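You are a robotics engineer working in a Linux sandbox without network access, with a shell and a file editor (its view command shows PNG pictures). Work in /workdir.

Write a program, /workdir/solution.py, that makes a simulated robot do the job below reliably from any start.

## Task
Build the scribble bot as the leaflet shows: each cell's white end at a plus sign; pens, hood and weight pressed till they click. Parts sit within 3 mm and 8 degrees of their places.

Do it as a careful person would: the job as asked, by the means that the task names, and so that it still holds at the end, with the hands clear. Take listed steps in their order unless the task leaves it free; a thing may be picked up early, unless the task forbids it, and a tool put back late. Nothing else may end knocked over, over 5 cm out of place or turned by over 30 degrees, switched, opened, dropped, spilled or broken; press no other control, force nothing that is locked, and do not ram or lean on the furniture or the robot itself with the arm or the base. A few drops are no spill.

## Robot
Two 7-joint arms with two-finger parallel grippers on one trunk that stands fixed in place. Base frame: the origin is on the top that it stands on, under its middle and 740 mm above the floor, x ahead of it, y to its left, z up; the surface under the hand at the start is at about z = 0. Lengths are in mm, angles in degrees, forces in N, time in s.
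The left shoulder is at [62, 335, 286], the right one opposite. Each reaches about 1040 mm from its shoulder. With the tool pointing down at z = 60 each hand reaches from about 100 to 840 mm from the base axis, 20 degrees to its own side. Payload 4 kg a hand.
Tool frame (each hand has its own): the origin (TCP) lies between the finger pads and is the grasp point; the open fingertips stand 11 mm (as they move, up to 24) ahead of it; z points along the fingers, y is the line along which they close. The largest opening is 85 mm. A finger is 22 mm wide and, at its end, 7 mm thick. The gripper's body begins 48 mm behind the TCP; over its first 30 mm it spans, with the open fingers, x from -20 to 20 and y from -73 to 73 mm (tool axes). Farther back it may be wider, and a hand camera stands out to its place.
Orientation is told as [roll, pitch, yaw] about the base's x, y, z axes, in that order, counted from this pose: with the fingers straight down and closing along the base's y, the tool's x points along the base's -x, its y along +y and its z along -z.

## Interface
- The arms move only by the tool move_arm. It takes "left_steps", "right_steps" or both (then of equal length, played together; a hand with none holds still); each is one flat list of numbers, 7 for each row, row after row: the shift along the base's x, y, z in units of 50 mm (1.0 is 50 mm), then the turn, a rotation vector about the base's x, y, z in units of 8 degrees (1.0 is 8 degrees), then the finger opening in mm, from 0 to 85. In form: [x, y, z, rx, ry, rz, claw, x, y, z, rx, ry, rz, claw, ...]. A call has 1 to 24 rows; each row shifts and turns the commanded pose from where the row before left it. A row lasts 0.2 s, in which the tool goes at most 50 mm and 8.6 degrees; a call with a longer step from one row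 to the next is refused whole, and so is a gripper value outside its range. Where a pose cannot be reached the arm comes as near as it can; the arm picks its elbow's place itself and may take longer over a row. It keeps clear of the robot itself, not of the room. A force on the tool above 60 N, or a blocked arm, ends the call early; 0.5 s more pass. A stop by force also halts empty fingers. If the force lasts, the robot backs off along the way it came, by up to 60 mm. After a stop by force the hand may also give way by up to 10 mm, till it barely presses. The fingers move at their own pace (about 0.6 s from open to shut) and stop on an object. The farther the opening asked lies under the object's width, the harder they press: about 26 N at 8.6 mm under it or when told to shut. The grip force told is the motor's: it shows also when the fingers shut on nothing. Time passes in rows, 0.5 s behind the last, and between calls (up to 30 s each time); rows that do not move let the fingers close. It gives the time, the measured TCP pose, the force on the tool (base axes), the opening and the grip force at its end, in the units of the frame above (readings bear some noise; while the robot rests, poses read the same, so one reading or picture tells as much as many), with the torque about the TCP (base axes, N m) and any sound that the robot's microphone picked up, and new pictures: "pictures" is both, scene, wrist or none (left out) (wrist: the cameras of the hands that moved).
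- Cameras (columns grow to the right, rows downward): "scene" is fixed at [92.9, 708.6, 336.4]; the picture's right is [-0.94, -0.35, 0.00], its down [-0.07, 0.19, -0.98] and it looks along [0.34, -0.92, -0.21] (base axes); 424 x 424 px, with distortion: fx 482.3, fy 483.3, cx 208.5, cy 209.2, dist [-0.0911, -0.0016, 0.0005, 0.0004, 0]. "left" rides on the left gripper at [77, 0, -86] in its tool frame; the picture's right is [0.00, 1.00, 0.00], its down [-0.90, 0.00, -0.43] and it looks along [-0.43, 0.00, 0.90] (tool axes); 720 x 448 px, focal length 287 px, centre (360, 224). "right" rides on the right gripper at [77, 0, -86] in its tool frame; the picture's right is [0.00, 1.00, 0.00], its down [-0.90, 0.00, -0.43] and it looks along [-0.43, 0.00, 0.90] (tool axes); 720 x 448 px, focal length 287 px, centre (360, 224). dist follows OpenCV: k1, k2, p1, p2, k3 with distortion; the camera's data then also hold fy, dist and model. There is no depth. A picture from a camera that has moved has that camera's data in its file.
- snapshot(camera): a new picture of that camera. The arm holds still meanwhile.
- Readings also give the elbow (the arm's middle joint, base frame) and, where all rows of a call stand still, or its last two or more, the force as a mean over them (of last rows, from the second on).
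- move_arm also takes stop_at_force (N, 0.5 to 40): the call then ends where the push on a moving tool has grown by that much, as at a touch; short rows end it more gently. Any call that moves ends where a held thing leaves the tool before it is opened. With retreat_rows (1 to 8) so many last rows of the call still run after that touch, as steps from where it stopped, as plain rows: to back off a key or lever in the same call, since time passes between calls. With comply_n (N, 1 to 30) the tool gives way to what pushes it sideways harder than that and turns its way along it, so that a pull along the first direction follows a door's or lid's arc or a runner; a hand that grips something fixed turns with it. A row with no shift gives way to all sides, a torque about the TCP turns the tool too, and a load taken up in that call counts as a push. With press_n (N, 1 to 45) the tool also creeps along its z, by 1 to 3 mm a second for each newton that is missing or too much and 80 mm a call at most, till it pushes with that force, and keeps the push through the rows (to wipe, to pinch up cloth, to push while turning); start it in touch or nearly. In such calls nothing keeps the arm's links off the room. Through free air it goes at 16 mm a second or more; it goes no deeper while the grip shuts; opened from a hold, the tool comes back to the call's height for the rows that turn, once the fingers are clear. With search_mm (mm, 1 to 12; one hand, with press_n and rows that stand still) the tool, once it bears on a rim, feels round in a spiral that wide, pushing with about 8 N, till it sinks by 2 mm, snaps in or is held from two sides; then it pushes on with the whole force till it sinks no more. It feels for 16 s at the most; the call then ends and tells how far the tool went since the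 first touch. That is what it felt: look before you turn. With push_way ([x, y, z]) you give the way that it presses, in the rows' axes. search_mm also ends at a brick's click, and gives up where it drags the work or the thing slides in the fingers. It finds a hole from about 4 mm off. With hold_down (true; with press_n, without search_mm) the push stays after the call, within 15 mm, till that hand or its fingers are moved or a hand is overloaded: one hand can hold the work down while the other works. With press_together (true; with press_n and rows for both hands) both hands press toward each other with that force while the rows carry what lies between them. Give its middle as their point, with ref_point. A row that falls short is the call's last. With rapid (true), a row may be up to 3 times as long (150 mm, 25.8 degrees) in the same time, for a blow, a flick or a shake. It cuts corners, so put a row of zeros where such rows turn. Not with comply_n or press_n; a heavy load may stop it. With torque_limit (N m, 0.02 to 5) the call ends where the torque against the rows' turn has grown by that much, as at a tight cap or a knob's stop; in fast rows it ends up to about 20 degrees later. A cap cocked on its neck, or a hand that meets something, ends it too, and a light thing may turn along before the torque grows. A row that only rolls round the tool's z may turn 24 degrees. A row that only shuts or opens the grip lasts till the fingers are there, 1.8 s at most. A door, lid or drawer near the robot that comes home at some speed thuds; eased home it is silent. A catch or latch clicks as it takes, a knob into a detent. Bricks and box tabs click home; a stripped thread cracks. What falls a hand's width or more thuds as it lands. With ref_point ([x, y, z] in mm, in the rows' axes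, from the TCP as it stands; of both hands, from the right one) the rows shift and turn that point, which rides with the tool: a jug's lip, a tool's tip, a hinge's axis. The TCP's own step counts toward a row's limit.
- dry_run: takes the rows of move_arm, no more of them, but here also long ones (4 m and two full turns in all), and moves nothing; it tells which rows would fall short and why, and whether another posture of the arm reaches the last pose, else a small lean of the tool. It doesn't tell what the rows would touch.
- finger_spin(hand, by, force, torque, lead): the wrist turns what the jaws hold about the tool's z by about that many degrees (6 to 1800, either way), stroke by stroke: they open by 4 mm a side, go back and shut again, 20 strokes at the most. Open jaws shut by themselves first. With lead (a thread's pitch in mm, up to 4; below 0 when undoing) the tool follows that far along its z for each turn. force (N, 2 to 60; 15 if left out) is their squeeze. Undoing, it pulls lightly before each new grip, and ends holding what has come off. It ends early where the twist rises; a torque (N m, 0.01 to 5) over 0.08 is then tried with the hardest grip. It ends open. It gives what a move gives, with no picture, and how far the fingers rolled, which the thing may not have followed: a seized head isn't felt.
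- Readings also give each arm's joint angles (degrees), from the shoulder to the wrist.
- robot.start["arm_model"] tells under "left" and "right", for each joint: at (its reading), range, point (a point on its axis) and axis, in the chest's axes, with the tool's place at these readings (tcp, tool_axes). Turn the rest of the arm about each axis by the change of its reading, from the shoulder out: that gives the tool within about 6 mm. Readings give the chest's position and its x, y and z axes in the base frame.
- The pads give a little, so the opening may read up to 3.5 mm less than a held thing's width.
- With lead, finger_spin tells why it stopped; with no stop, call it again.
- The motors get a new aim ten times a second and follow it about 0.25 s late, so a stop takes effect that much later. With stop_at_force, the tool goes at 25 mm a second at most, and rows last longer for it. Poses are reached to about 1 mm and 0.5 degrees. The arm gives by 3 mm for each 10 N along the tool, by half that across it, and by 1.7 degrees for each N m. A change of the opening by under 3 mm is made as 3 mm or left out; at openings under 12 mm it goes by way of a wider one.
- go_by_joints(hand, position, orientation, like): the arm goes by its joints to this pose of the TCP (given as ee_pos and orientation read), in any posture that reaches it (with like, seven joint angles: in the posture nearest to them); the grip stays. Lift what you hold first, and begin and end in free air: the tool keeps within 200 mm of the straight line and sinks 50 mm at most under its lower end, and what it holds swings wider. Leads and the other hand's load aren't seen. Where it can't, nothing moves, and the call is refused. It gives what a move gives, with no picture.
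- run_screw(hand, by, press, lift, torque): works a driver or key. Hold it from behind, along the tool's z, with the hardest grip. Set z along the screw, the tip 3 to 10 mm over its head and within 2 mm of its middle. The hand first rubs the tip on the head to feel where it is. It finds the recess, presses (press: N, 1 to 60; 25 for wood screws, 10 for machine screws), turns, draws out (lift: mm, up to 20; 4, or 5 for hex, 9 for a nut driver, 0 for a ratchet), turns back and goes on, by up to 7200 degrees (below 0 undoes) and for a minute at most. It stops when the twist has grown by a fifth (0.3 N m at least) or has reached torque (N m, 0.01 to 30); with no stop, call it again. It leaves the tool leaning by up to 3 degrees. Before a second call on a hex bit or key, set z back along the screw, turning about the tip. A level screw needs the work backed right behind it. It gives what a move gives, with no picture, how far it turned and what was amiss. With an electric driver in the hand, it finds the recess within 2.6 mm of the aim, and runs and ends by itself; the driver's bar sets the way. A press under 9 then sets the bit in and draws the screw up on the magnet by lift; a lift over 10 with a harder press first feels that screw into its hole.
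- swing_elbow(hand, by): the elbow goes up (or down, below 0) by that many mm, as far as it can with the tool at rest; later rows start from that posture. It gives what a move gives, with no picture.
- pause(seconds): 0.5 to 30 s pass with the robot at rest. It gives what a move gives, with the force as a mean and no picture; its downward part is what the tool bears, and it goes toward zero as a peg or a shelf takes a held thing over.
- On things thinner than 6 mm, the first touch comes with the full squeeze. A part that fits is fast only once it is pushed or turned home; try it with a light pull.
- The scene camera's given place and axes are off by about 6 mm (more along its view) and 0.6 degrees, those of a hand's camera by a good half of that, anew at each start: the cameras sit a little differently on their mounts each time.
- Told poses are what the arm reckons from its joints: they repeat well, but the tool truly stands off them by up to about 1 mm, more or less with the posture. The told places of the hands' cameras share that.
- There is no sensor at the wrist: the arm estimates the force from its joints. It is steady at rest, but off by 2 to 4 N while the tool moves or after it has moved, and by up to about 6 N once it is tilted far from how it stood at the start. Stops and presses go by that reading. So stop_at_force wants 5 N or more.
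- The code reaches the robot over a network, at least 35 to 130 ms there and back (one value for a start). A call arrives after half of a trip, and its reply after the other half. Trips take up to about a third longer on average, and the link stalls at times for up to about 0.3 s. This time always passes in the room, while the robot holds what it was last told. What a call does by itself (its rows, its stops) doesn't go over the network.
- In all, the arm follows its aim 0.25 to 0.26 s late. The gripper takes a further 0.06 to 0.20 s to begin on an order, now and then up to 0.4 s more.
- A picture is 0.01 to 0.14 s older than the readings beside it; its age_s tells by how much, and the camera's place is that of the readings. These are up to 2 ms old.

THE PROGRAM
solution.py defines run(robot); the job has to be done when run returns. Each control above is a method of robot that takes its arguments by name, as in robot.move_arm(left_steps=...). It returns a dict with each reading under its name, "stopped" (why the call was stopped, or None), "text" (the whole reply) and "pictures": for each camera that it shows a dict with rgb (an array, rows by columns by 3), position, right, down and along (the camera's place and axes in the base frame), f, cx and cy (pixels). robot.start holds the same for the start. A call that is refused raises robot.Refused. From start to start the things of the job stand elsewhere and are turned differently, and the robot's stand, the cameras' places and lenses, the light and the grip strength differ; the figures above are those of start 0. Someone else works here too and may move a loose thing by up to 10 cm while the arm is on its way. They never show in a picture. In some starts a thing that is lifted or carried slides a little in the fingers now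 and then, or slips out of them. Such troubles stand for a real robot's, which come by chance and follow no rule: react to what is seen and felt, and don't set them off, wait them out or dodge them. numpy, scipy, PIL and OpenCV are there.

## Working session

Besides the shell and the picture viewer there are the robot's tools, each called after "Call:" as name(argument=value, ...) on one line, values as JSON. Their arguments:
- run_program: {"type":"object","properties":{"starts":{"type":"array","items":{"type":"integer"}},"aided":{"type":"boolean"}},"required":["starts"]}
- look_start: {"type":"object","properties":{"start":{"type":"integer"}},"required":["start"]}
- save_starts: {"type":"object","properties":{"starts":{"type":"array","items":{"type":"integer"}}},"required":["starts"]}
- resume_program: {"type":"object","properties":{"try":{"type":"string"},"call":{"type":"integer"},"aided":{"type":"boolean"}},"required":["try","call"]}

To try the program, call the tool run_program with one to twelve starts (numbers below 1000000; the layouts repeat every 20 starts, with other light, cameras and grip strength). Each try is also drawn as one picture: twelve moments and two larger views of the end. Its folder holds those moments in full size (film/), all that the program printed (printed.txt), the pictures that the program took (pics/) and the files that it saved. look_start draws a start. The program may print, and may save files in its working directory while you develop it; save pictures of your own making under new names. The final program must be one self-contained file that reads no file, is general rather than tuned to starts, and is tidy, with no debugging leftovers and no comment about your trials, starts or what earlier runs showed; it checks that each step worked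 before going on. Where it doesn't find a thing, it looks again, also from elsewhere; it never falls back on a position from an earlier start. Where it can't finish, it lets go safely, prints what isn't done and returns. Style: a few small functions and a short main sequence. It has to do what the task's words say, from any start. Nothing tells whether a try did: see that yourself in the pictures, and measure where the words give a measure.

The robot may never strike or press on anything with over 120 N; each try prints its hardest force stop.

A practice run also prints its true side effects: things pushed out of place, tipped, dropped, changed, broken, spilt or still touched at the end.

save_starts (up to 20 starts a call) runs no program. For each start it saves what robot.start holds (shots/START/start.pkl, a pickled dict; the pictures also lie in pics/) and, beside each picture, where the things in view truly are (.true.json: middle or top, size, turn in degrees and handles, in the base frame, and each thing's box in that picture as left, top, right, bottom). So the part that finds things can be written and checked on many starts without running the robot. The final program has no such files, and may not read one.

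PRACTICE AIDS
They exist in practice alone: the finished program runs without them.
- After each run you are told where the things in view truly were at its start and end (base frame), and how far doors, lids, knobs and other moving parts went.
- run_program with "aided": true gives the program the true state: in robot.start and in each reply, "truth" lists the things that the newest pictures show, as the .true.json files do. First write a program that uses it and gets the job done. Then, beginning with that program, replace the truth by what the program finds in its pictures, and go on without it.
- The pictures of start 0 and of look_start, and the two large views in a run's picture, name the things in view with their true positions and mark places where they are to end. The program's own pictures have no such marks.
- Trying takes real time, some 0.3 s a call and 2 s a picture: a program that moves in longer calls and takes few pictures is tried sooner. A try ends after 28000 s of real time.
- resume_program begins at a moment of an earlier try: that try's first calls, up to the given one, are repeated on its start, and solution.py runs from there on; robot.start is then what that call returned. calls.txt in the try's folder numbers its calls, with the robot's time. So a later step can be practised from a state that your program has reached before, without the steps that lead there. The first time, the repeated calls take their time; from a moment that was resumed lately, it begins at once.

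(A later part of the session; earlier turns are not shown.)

Call:
run_program(starts=[308,309,310,311,312,313,314,315,316,317,318,319])

```text
start 308: the program ran to its end; ended at 1212 s after 698 calls; force stops 0; side effects: none; picture: runs/032_start308/film.png
truly, at the start (base frame, mm): round cell middle [207.0, 240.0, 19.0], turned -14.0 degrees; round cell middle [219.0, 169.0, 19.0], turned 12.0 degrees; shaker motor middle [315.0, -198.0, 41.0], turned -46.0 degrees; red felt pen middle [385.0, 265.0, 57.0], turned -90.0 degrees; blue felt pen middle [385.0, 210.0, 57.0], turned -90.0 degrees; green felt pen middle [385.0, 155.0, 57.0], turned -90.0 degrees; motor hood middle [296.0, -287.0, 29.0], turned -79.0 degrees; wobble weight middle [217.0, -172.0, 18.0], turned -29.0 degrees; bot deck middle [330.0, -7.0, 71.0], turned -90.0 degrees; bot leaflet middle [608.0, 12.0, 133.0], turned -91.0 degrees; blue project board middle [330.0, 0.0, 31.0], turned -90.0 degrees; blue club t-shirt middle [620.0, -412.0, 37.0], its own corners (two of the hem, then the upper outer ends) [[632.0, -479.0, 2.0], [602.0, -435.0, 2.0], [611.0, -302.0, 1.0], [684.0, -426.0, 5.0]], the middle of its top edge [627.0, -375.0, 56.0], 17% lying open
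truly, at the end (base frame, mm): round cell middle [346.0, 32.0, 69.0], turned 90.0 degrees; round cell middle [314.0, 32.0, 69.0], turned -91.0 degrees; shaker motor middle [330.0, -22.0, 91.0], turned -51.0 degrees; red felt pen middle [282.0, 48.0, 59.0], turned -73.0 degrees; blue felt pen middle [378.0, 48.0, 59.0], turned 59.0 degrees; green felt pen middle [330.0, -62.0, 59.0], turned -93.0 degrees; motor hood middle [330.0, -22.0, 93.0], turned -92.0 degrees; wobble weight middle [330.0, -31.0, 118.0], turned -89.0 degrees; bot deck middle [330.0, -7.0, 71.0], turned -90.0 degrees; blue project board middle [330.0, 0.0, 31.0], turned -90.0 degrees; blue club t-shirt middle [620.0, -412.0, 37.0], its own corners (two of the hem, then the upper outer ends) [[632.0, -479.0, 2.0], [602.0, -435.0, 2.0], [611.0, -302.0, 1.0], [684.0, -426.0, 5.0]], the middle of its top edge [627.0, -375.0, 56.0], 17% lying open; bot leaflet middle [608.0, 12.0, 133.0], turned -91.0 degrees
The green pen slipped from the fingers.
The scribble bot is built.

start 309: the program ran to its end; ended at 1188 s after 684 calls; force stops 0; side effects: none; picture: runs/032_start309/film.png
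truly, at the start (base frame, mm): round cell middle [239.0, 251.0, 19.0], turned -64.0 degrees; round cell middle [249.0, 136.0, 19.0], turned -86.0 degrees; shaker motor middle [284.0, -134.0, 41.0], turned -34.0 degrees; red felt pen middle [385.0, 265.0, 57.0], turned -90.0 degrees; blue felt pen middle [385.0, 210.0, 57.0], turned -90.0 degrees; green felt pen middle [385.0, 155.0, 57.0], turned -90.0 degrees; motor hood middle [144.0, -203.0, 20.0], turned 88.0 degrees; wobble weight middle [209.0, -137.0, 18.0], turned 2.0 degrees; green club t-shirt middle [619.0, 410.0, 35.0], its own corners (two of the hem, then the upper outer ends) [[538.0, 415.0, 2.0], [614.0, 433.0, 1.0], [635.0, 312.0, 1.0], [558.0, 483.0, 3.0]], the middle of its top edge [711.0, 358.0, 2.0], 17% lying open; bot deck middle [330.0, -7.0, 71.0], turned -90.0 degrees; bot leaflet middle [606.0, -5.0, 133.0], turned -87.0 degrees; blue project board middle [330.0, 0.0, 31.0], turned -90.0 degrees
truly, at the end (base frame, mm): round cell middle [314.0, 32.0, 69.0], turned -91.0 degrees; round cell middle [347.0, 31.0, 69.0], turned 90.0 degrees; shaker motor middle [330.0, -22.0, 91.0], turned 76.0 degrees; red felt pen middle [282.0, 48.0, 59.0], turned 104.0 degrees; blue felt pen middle [378.0, 47.0, 59.0], turned -179.0 degrees; green felt pen middle [329.0, -62.0, 59.0], turned 150.0 degrees; motor hood middle [330.0, -22.0, 93.0], turned 102.0 degrees; wobble weight middle [330.0, -31.0, 118.0], turned -90.0 degrees; bot deck middle [330.0, -7.0, 71.0], turned -90.0 degrees; blue project board middle [330.0, 0.0, 31.0], turned -90.0 degrees; green club t-shirt middle [619.0, 410.0, 35.0], its own corners (two of the hem, then the upper outer ends) [[538.0, 415.0, 2.0], [614.0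, 433.0, 1.0], [635.0, 312.0, 1.0], [558.0, 483.0, 3.0]], the middle of its top edge [711.0, 358.0, 2.0], 17% lying open; bot leaflet middle [606.0, -5.0, 133.0], turned -87.0 degrees
The scribble bot is built.

start 310: the program ran to its end; ended at 1344 s after 781 calls; force stops 0; side effects: none; picture: runs/032_start310/film.png
truly, at the start (base frame, mm): round cell middle [421.0, 275.0, 19.0], turned 104.0 degrees; round cell middle [257.0, 187.0, 19.0], turned 47.0 degrees; shaker motor middle [427.0, -116.0, 41.0], turned 76.0 degrees; red felt pen middle [385.0, 265.0, 57.0], turned -90.0 degrees; blue felt pen middle [385.0, 210.0, 57.0], turned -90.0 degrees; green felt pen middle [385.0, 155.0, 57.0], turned -90.0 degrees; motor hood middle [339.0, -273.0, 29.0], turned -99.0 degrees; wobble weight middle [164.0, -160.0, 7.0], turned 105.0 degrees; bot deck middle [330.0, -7.0, 71.0], turned -90.0 degrees; bot leaflet middle [604.0, 45.0, 133.0], turned -89.0 degrees; blue project board middle [330.0, 0.0, 31.0], turned -90.0 degrees; blue club t-shirt middle [620.0, -412.0, 37.0], its own corners (two of the hem, then the upper outer ends) [[632.0, -479.0, 2.0], [602.0, -435.0, 2.0], [611.0, -302.0, 1.0], [684.0, -426.0, 5.0]], the middle of its top edge [627.0, -375.0, 56.0], 17% lying open; green club t-shirt middle [619.0, 410.0, 35.0], its own corners (two of the hem, then the upper outer ends) [[538.0, 415.0, 2.0], [614.0, 433.0, 1.0], [635.0, 312.0, 1.0], [558.0, 483.0, 3.0]], the middle of its top edge [710.0, 358.0, 2.0], 17% lying open
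truly, at the end (base frame, mm): round cell middle [315.0, 32.0, 69.0], turned -90.0 degrees; round cell middle [347.0, 32.0, 69.0], turned 90.0 degrees; red felt pen middle [282.0, 48.0, 59.0], turned 91.0 degrees; blue felt pen middle [378.0, 48.0, 59.0], turned -29.0 degrees; green felt pen middle [331.0, -62.0, 59.0], turned 60.0 degrees; motor hood middle [330.0, -22.0, 93.0], turned 170.0 degrees; wobble weight middle [330.0, -31.0, 118.0], turned -90.0 degrees; bot deck middle [330.0, -7.0, 71.0], turned -90.0 degrees; blue project board middle [330.0, 0.0, 31.0], turned -90.0 degrees; green club t-shirt middle [619.0, 410.0, 35.0], its own corners (two of the hem, then the upper outer ends) [[538.0, 415.0, 2.0], [614.0, 433.0, 1.0], [635.0, 312.0, 1.0], [558.0, 483.0, 3.0]], the middle of its top edge [710.0, 358.0, 2.0], 17% lying open; bot leaflet middle [604.0, 45.0, 133.0], turned -89.0 degrees
The cell slipped from the fingers.
The scribble bot is built.

start 311: the program ran to its end; ended at 1422 s after 788 calls; force stops 0; side effects: none; picture: runs/032_start311/film.png
truly, at the start (base frame, mm): round cell middle [229.0, 169.0, 19.0], turned 39.0 degrees; round cell middle [202.0, 68.0, 19.0], turned 58.0 degrees; shaker motor middle [511.0, -176.0, 14.0], turned 101.0 degrees; red felt pen middle [385.0, 265.0, 57.0], turned -90.0 degrees; blue felt pen middle [385.0, 210.0, 57.0], turned -90.0 degrees; green felt pen middle [385.0, 155.0, 57.0], turned -90.0 degrees; motor hood middle [213.0, -31.0, 29.0], turned 133.0 degrees; wobble weight middle [457.0, -253.0, 18.0], turned -32.0 degrees; bot deck middle [330.0, -7.0, 71.0], turned -90.0 degrees; blue project board middle [330.0, 0.0, 31.0], turned -90.0 degrees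; bot leaflet middle [607.0, 61.0, 133.0], turned -87.0 degrees
truly, at the end (base frame, mm): round cell middle [346.0, 32.0, 69.0], turned 91.0 degrees; round cell middle [314.0, 31.0, 69.0], turned -90.0 degrees; shaker motor middle [330.0, -22.0, 91.0], turned 50.0 degrees; red felt pen middle [282.0, 48.0, 59.0], turned 30.0 degrees; blue felt pen middle [378.0, 48.0, 59.0], turned 134.0 degrees; green felt pen middle [330.0, -62.0, 59.0], turned 45.0 degrees; motor hood middle [330.0, -22.0, 93.0], turned -91.0 degrees; wobble weight middle [331.0, -32.0, 118.0], turned -89.0 degrees; bot deck middle [330.0, -7.0, 71.0], turned -90.0 degrees; blue project board middle [330.0, 0.0, 31.0], turned -90.0 degrees; green club t-shirt middle [619.0, 410.0, 35.0], its own corners (two of the hem, then the upper outer ends) [[538.0, 415.0, 2.0], [614.0, 433.0, 1.0], [635.0, 312.0, 1.0], [558.0, 483.0, 3.0]], the middle of its top edge [711.0, 358.0, 2.0], 17% lying open; bot leaflet middle [607.0, 61.0, 133.0], turned -87.0 degrees
The scribble bot is built.

start 312: the program ran to its end; ended at 1245 s after 693 calls; force stops 0; side effects: none; picture: runs/032_start312/film.png
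truly, at the start (base frame, mm): round cell middle [212.0, 196.0, 19.0], turned -85.0 degrees; round cell middle [225.0, 60.0, 19.0], turned 115.0 degrees; shaker motor middle [409.0, -130.0, 41.0], turned 78.0 degrees; red felt pen middle [385.0, 265.0, 57.0], turned -90.0 degrees; blue felt pen middle [385.0, 210.0, 57.0], turned -90.0 degrees; green felt pen middle [385.0, 155.0, 57.0], turned -90.0 degrees; motor hood middle [257.0, -73.0, 29.0], turned 42.0 degrees; wobble weight middle [233.0, -281.0, 18.0], turned 3.0 degrees; bot leaflet middle [608.0, -13.0, 133.0], turned -92.0 degrees; bot deck middle [330.0, -7.0, 71.0], turned -90.0 degrees; blue project board middle [330.0, 0.0, 31.0], turned -90.0 degrees; green club t-shirt middle [619.0, 410.0, 35.0], its own corners (two of the hem, then the upper outer ends) [[538.0, 415.0, 2.0], [614.0, 433.0, 1.0], [635.0, 312.0, 1.0], [558.0, 483.0, 3.0]], the middle of its top edge [710.0, 358.0, 2.0], 17% lying open; blue club t-shirt middle [620.0, -412.0, 37.0], its own corners (two of the hem, then the upper outer ends) [[632.0, -479.0, 2.0], [602.0, -435.0, 2.0], [611.0, -302.0, 1.0], [684.0, -426.0, 5.0]], the middle of its top edge [627.0, -375.0, 56.0], 17% lying open
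truly, at the end (base frame, mm): round cell middle [347.0, 32.0, 69.0], turned 91.0 degrees; round cell middle [314.0, 31.0, 69.0], turned -90.0 degrees; shaker motor middle [331.0, -22.0, 91.0], turned 103.0 degrees; red felt pen middle [282.0, 47.0, 59.0], turned 91.0 degrees; blue felt pen middle [378.0, 48.0, 59.0], turned 31.0 degrees; green felt pen middle [331.0, -62.0, 59.0], turned -44.0 degrees; motor hood middle [331.0, -22.0, 93.0], turned 29.0 degrees; wobble weight middle [331.0, -32.0, 118.0], turned -88.0 degrees; bot deck middle [330.0, -7.0, 71.0], turned -89.0 degrees; blue project board middle [330.0, 0.0, 31.0], turned -90.0 degrees; blue club t-shirt middle [620.0, -412.0, 37.0], its own corners (two of the hem, then the upper outer ends) [[632.0, -479.0, 2.0], [602.0, -435.0, 2.0], [611.0, -302.0, 1.0], [684.0, -426.0, 5.0]], the middle of its top edge [627.0, -375.0, 56.0], 17% lying open; bot leaflet middle [608.0, -13.0, 133.0], turned -92.0 degrees
The scribble bot is built.

start 313: the program ran to its end; ended at 1030 s after 600 calls; force stops 0; side effects: none; picture: runs/032_start313/film.png
truly, at the start (base frame, mm): round cell middle [415.0, 317.0, 19.0], turned -127.0 degrees; round cell middle [229.0, 235.0, 19.0], turned 29.0 degrees; shaker motor middle [452.0, 90.0, 41.0], turned -42.0 degrees; red felt pen middle [385.0, 265.0, 57.0], turned -90.0 degrees; blue felt pen middle [385.0, 210.0, 57.0], turned -90.0 degrees; green felt pen middle [385.0, 155.0, 57.0], turned -90.0 degrees; motor hood middle [287.0, -269.0, 29.0], turned -76.0 degrees; wobble weight middle [409.0, -254.0, 18.0], turned 36.0 degrees; bot deck middle [330.0, -7.0, 71.0], turned -90.0 degrees; blue project board middle [330.0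, 0.0, 31.0], turned -90.0 degrees; bot leaflet middle [599.0, -5.0, 133.0], turned -89.0 degrees; green club t-shirt middle [619.0, 410.0, 35.0], its own corners (two of the hem, then the upper outer ends) [[538.0, 415.0, 2.0], [614.0, 433.0, 1.0], [635.0, 312.0, 1.0], [558.0, 483.0, 3.0]], the middle of its top edge [711.0, 358.0, 2.0], 17% lying open
truly, at the end (base frame, mm): round cell middle [347.0, 31.0, 69.0], turned 90.0 degrees; round cell middle [314.0, 32.0, 69.0], turned -91.0 degrees; shaker motor middle [331.0, -23.0, 91.0], turned -80.0 degrees; red felt pen middle [282.0, 48.0, 59.0], turned -164.0 degrees; blue felt pen middle [378.0, 48.0, 59.0], turned -59.0 degrees; green felt pen middle [331.0, -62.0, 59.0], turned 120.0 degrees; motor hood middle [330.0, -22.0, 93.0], turned -1.0 degrees; wobble weight middle [331.0, -32.0, 118.0], turned -90.0 degrees; bot deck middle [330.0, -7.0, 71.0], turned -90.0 degrees; blue project board middle [330.0, 0.0, 31.0], turned -90.0 degrees; green club t-shirt middle [619.0, 410.0, 35.0], its own corners (two of the hem, then the upper outer ends) [[538.0, 415.0, 2.0], [614.0, 433.0, 1.0], [635.0, 312.0, 1.0], [558.0, 483.0, 3.0]], the middle of its top edge [711.0, 358.0, 2.0], 17% lying open; bot leaflet middle [599.0, -5.0, 133.0], turned -89.0 degrees
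The scribble bot is built.

start 314: the program ran to its end; ended at 1345 s after 767 calls; force stops 0; side effects: none; picture: runs/032_start314/film.png
truly, at the start (base frame, mm): round cell middle [373.0, 220.0, 19.0], turned -109.0 degrees; round cell middle [309.0, 197.0, 19.0], turned -86.0 degrees; shaker motor middle [260.0, -186.0, 41.0], turned 62.0 degrees; red felt pen middle [335.0, 215.0, 57.0], turned -90.0 degrees; blue felt pen middle [335.0, 160.0, 57.0], turned -90.0 degrees; green felt pen middle [335.0, 105.0, 57.0], turned -90.0 degrees; motor hood middle [150.0, -267.0, 29.0], turned 82.0 degrees; wobble weight middle [205.0, -2.0, 18.0], turned 119.0 degrees; bot leaflet middle [550.0, -56.0, 133.0], turned -90.0 degrees; blue club t-shirt middle [570.0, -462.0, 37.0], its own corners (two of the hem, then the upper outer ends) [[583.0, -529.0, 2.0], [552.0, -485.0, 2.0], [561.0, -352.0, 1.0], [634.0, -476.0, 5.0]], the middle of its top edge [577.0, -425.0, 56.0], 17% lying open; bot deck middle [280.0, -57.0, 71.0], turned -90.0 degrees; green club t-shirt middle [569.0, 360.0, 35.0], its own corners (two of the hem, then the upper outer ends) [[488.0, 365.0, 2.0], [564.0, 383.0, 1.0], [585.0, 262.0, 1.0], [508.0, 433.0, 3.0]], the middle of its top edge [660.0, 308.0, 2.0], 17% lying open; blue project board middle [280.0, -50.0, 31.0], turned -90.0 degrees
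truly, at the end (base frame, mm): round cell middle [264.0, -17.0, 69.0], turned -91.0 degrees; round cell middle [296.0, -17.0, 69.0], turned 90.0 degrees; red felt pen middle [232.0, -1.0, 59.0], turned 16.0 degrees; blue felt pen middle [328.0, -2.0, 59.0], turned -136.0 degrees; green felt pen middle [280.0, -112.0, 59.0], turned 166.0 degrees; motor hood middle [280.0, -72.0, 93.0], turned 51.0 degrees; wobble weight middle [280.0, -80.0, 118.0], turned -90.0 degrees; bot deck middle [280.0, -57.0, 71.0], turned -90.0 degrees; green club t-shirt middle [569.0, 360.0, 35.0], its own corners (two of the hem, then the upper outer ends) [[488.0, 365.0, 2.0], [564.0, 383.0, 1.0], [585.0, 262.0, 1.0], [508.0, 433.0, 3.0]], the middle of its top edge [660.0, 308.0, 2.0], 17% lying open; blue project board middle [280.0, -50.0, 31.0], turned -90.0 degrees; bot leaflet middle [550.0, -56.0, 133.0], turned -90.0 degrees
The scribble bot is built.

start 315: the program ran to its end; ended at 1363 s after 772 calls; force stops 0; side effects: none; picture: runs/032_start315/film.png
truly, at the start (base frame, mm): round cell middle [92.0, 41.0, 7.0], turned -57.0 degrees; round cell middle [199.0, 4.0, 19.0], turned 57.0 degrees; shaker motor middle [309.0, -251.0, 41.0], turned 62.0 degrees; red felt pen middle [385.0, 165.0, 57.0], turned -90.0 degrees; blue felt pen middle [385.0, 110.0, 57.0], turned -90.0 degrees; green felt pen middle [385.0, 55.0, 57.0], turned -90.0 degrees; motor hood middle [441.0, -368.0, 29.0], turned 132.0 degrees; wobble weight middle [267.0, -356.0, 18.0], turned 55.0 degrees; bot leaflet middle [594.0, -49.0, 133.0], turned -90.0 degrees; bot deck middle [330.0, -107.0, 71.0], turned -90.0 degrees; blue club t-shirt middle [620.0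, -512.0, 37.0], its own corners (two of the hem, then the upper outer ends) [[633.0, -579.0, 2.0], [602.0, -535.0, 2.0], [611.0, -402.0, 1.0], [684.0, -526.0, 5.0]], the middle of its top edge [627.0, -475.0, 56.0], 17% lying open; blue project board middle [330.0, -100.0, 31.0], turned -90.0 degrees
truly, at the end (base frame, mm): round cell middle [315.0, -69.0, 69.0], turned -90.0 degrees; round cell middle [347.0, -68.0, 69.0], turned 90.0 degrees; shaker motor middle [331.0, -122.0, 91.0], turned -77.0 degrees; red felt pen middle [282.0, -52.0, 59.0], turned -119.0 degrees; blue felt pen middle [378.0, -52.0, 59.0], turned 169.0 degrees; green felt pen middle [331.0, -162.0, 59.0], turned 136.0 degrees; motor hood middle [330.0, -122.0, 93.0], turned -48.0 degrees; wobble weight middle [331.0, -131.0, 118.0], turned -90.0 degrees; bot deck middle [330.0, -107.0, 71.0], turned -90.0 degrees; blue project board middle [330.0, -100.0, 31.0], turned -90.0 degrees; green club t-shirt middle [619.0, 310.0, 35.0], its own corners (two of the hem, then the upper outer ends) [[538.0, 315.0, 2.0], [614.0, 333.0, 1.0], [635.0, 212.0, 1.0], [558.0, 383.0, 3.0]], the middle of its top edge [711.0, 258.0, 2.0], 17% lying open; bot leaflet middle [594.0, -49.0, 133.0], turned -90.0 degrees
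The weight slipped from the fingers.
The scribble bot is built.

start 316: the program ran to its end; ended at 1190 s after 698 calls; force stops 0; side effects: none; picture: runs/032_start316/film.png
truly, at the start (base frame, mm): round cell middle [225.0, 305.0, 19.0], turned -90.0 degrees; round cell middle [162.0, 289.0, 19.0], turned -125.0 degrees; shaker motor middle [269.0, 162.0, 41.0], turned 77.0 degrees; red felt pen middle [335.0, 315.0, 57.0], turned -90.0 degrees; blue felt pen middle [335.0, 260.0, 57.0], turned -90.0 degrees; green felt pen middle [335.0, 205.0, 57.0], turned -90.0 degrees; motor hood middle [364.0, -286.0, 23.0], turned -52.0 degrees; wobble weight middle [195.0, 28.0, 18.0], turned 120.0 degrees; bot deck middle [280.0, 43.0, 71.0], turned -90.0 degrees; bot leaflet middle [555.0, 84.0, 133.0], turned -93.0 degrees; blue project board middle [280.0, 50.0, 31.0], turned -90.0 degrees; green club t-shirt middle [569.0, 460.0, 35.0], its own corners (two of the hem, then the upper outer ends) [[488.0, 465.0, 2.0], [564.0, 483.0, 1.0], [585.0, 362.0, 1.0], [508.0, 533.0, 3.0]], the middle of its top edge [660.0, 408.0, 2.0], 17% lying open
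truly, at the end (base frame, mm): round cell middle [297.0, 83.0, 69.0], turned 90.0 degrees; round cell middle [265.0, 82.0, 69.0], turned -90.0 degrees; red felt pen middle [232.0, 98.0, 59.0], turned -106.0 degrees; blue felt pen middle [328.0, 98.0, 59.0], turned -76.0 degrees; green felt pen middle [280.0, -12.0, 59.0], turned 30.0 degrees; motor hood middle [280.0, 28.0, 93.0], turned -44.0 degrees; wobble weight middle [281.0, 19.0, 118.0], turned -88.0 degrees; bot deck middle [280.0, 43.0, 71.0], turned -90.0 degrees; blue club t-shirt middle [570.0, -362.0, 37.0], its own corners (two of the hem, then the upper outer ends) [[582.0, -429.0, 2.0], [552.0, -385.0, 2.0], [561.0, -252.0, 1.0], [633.0, -376.0, 5.0]], the middle of its top edge [577.0, -325.0, 56.0], 17% lying open; blue project board middle [280.0, 50.0, 31.0], turned -90.0 degrees; bot leaflet middle [555.0, 84.0, 133.0], turned -93.0 degrees
The scribble bot is built.

start 317: the program ran to its end; ended at 1317 s after 699 calls; force stops 0; side effects: none; picture: runs/032_start317/film.png
truly, at the start (base frame, mm): round cell middle [196.0, 214.0, 19.0], turned 111.0 degrees; round cell middle [187.0, 131.0, 19.0], turned 178.0 degrees; shaker motor middle [382.0, 53.0, 41.0], turned 42.0 degrees; red felt pen middle [335.0, 215.0, 57.0], turned -90.0 degrees; blue felt pen middle [335.0, 160.0, 57.0], turned -90.0 degrees; green felt pen middle [335.0, 105.0, 57.0], turned -90.0 degrees; motor hood middle [185.0, -222.0, 29.0], turned 18.0 degrees; wobble weight middle [446.0, -298.0, 7.0], turned 93.0 degrees; bot leaflet middle [550.0, -50.0, 133.0], turned -90.0 degrees; bot deck middle [280.0, -57.0, 71.0], turned -90.0 degrees; blue project board middle [280.0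, -50.0, 31.0], turned -90.0 degrees
truly, at the end (base frame, mm): round cell middle [264.0, -19.0, 69.0], turned -90.0 degrees; round cell middle [296.0, -18.0, 69.0], turned 90.0 degrees; shaker motor middle [281.0, -73.0, 91.0], turned -152.0 degrees; red felt pen middle [232.0, -3.0, 59.0], turned 60.0 degrees; blue felt pen middle [328.0, -2.0, 59.0], turned -16.0 degrees; green felt pen middle [281.0, -112.0, 59.0], turned -1.0 degrees; motor hood middle [280.0, -72.0, 93.0], turned 14.0 degrees; wobble weight middle [280.0, -82.0, 118.0], turned -90.0 degrees; bot deck middle [280.0, -57.0, 71.0], turned -90.0 degrees; green club t-shirt middle [569.0, 360.0, 35.0], its own corners (two of the hem, then the upper outer ends) [[488.0, 365.0, 2.0], [564.0, 383.0, 1.0], [585.0, 262.0, 1.0], [508.0, 433.0, 3.0]], the middle of its top edge [661.0, 308.0, 2.0], 17% lying open; blue project board middle [280.0, -50.0, 31.0], turned -90.0 degrees; bot leaflet middle [550.0, -50.0, 133.0], turned -90.0 degrees
The scribble bot is built.

start 318: the program ran to its end; ended at 1338 s after 723 calls; force stops 0; side effects: none; picture: runs/032_start318/film.png
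truly, at the start (base frame, mm): round cell middle [204.0, 179.0, 19.0], turned -23.0 degrees; round cell middle [187.0, 108.0, 19.0], turned 31.0 degrees; shaker motor middle [445.0, 48.0, 41.0], turned 129.0 degrees; red felt pen middle [385.0, 265.0, 57.0], turned -90.0 degrees; blue felt pen middle [385.0, 210.0, 57.0], turned -90.0 degrees; green felt pen middle [385.0, 155.0, 57.0], turned -90.0 degrees; motor hood middle [381.0, -313.0, 29.0], turned -168.0 degrees; wobble weight middle [220.0, -225.0, 18.0], turned 83.0 degrees; bot leaflet middle [609.0, -71.0, 133.0], turned -89.0 degrees; bot deck middle [330.0, -7.0, 71.0], turned -90.0 degrees; blue project board middle [330.0, 0.0, 31.0], turned -90.0 degrees; blue club t-shirt middle [620.0, -412.0, 37.0], its own corners (two of the hem, then the upper outer ends) [[632.0, -480.0, 2.0], [602.0, -435.0, 2.0], [610.0, -302.0, 1.0], [683.0, -426.0, 5.0]], the middle of its top edge [627.0, -375.0, 56.0], 17% lying open
truly, at the end (base frame, mm): round cell middle [315.0, 32.0, 69.0], turned -90.0 degrees; round cell middle [347.0, 32.0, 69.0], turned 90.0 degrees; shaker motor middle [330.0, -22.0, 91.0], turned -7.0 degrees; red felt pen middle [282.0, 48.0, 59.0], turned -178.0 degrees; blue felt pen middle [378.0, 48.0, 59.0], turned -145.0 degrees; green felt pen middle [330.0, -62.0, 59.0], turned 117.0 degrees; motor hood middle [330.0, -22.0, 93.0], turned 27.0 degrees; wobble weight middle [330.0, -32.0, 118.0], turned -90.0 degrees; bot deck middle [330.0, -7.0, 71.0], turned -90.0 degrees; blue project board middle [330.0, 0.0, 31.0], turned -90.0 degrees; blue club t-shirt middle [620.0, -412.0, 37.0], its own corners (two of the hem, then the upper outer ends) [[632.0, -480.0, 2.0],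 [602.0, -435.0, 2.0], [610.0, -302.0, 1.0], [683.0, -426.0, 5.0]], the middle of its top edge [627.0, -375.0, 56.0], 17% lying open
The hood slipped from the fingers.
The hood slipped from the fingers.
The scribble bot is built.

start 319: the program ran to its end; ended at 1394 s after 774 calls; force stops 0; side effects: none; picture: runs/032_start319/film.png
truly, at the start (base frame, mm): round cell middle [201.0, 231.0, 19.0], turned 26.0 degrees; round cell middle [241.0, 49.0, 19.0], turned 121.0 degrees; shaker motor middle [430.0, -92.0, 41.0], turned -14.0 degrees; red felt pen middle [385.0, 265.0, 57.0], turned -90.0 degrees; blue felt pen middle [385.0, 210.0, 57.0], turned -90.0 degrees; green felt pen middle [385.0, 155.0, 57.0], turned -90.0 degrees; motor hood middle [256.0, -149.0, 29.0], turned -37.0 degrees; wobble weight middle [308.0, -258.0, 18.0], turned 164.0 degrees; bot deck middle [330.0, -7.0, 71.0], turned -90.0 degrees; bot leaflet middle [611.0, 16.0, 133.0], turned -91.0 degrees; blue project board middle [330.0, 0.0, 31.0], turned -90.0 degrees; green club t-shirt middle [619.0, 410.0, 35.0], its own corners (two of the hem, then the upper outer ends) [[538.0, 415.0, 2.0], [614.0, 433.0, 1.0], [635.0, 312.0, 1.0], [558.0, 483.0, 3.0]], the middle of its top edge [710.0, 358.0, 2.0], 17% lying open; blue club t-shirt middle [620.0, -412.0, 37.0], its own corners (two of the hem, then the upper outer ends) [[632.0, -479.0, 2.0], [602.0, -435.0, 2.0], [611.0, -302.0, 1.0], [684.0, -426.0, 5.0]], the middle of its top edge [627.0, -375.0, 56.0], 17% lying open
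truly, at the end (base frame, mm): round cell middle [315.0, 32.0, 69.0], turned -90.0 degrees; round cell middle [347.0, 32.0, 69.0], turned 90.0 degrees; shaker motor middle [331.0, -22.0, 91.0], turned 150.0 degrees; red felt pen middle [282.0, 48.0, 59.0], turned -135.0 degrees; blue felt pen middle [378.0, 48.0, 59.0], turned -76.0 degrees; green felt pen middle [331.0, -62.0, 59.0], turned 14.0 degrees; motor hood middle [330.0, -22.0, 93.0], turned 148.0 degrees; wobble weight middle [331.0, -31.0, 118.0], turned -89.0 degrees; bot deck middle [330.0, -7.0, 71.0], turned -90.0 degrees; blue project board middle [330.0, 0.0, 31.0], turned -90.0 degrees; green club t-shirt middle [619.0, 410.0, 35.0], its own corners (two of the hem, then the upper outer ends) [[538.0, 415.0, 2.0], [614.0, 433.0, 1.0], [635.0, 312.0, 1.0], [558.0, 483.0, 3.0]], the middle of its top edge [710.0, 358.0, 2.0], 17% lying open; bot leaflet middle [611.0, 16.0, 133.0], turned -91.0 degrees
The motor slipped from the fingers.
The motor slipped from the fingers.
The scribble bot is built.
```

```bash
cd /workdir; cmp solution.py solution_032.py
```

```text
(no output)
```

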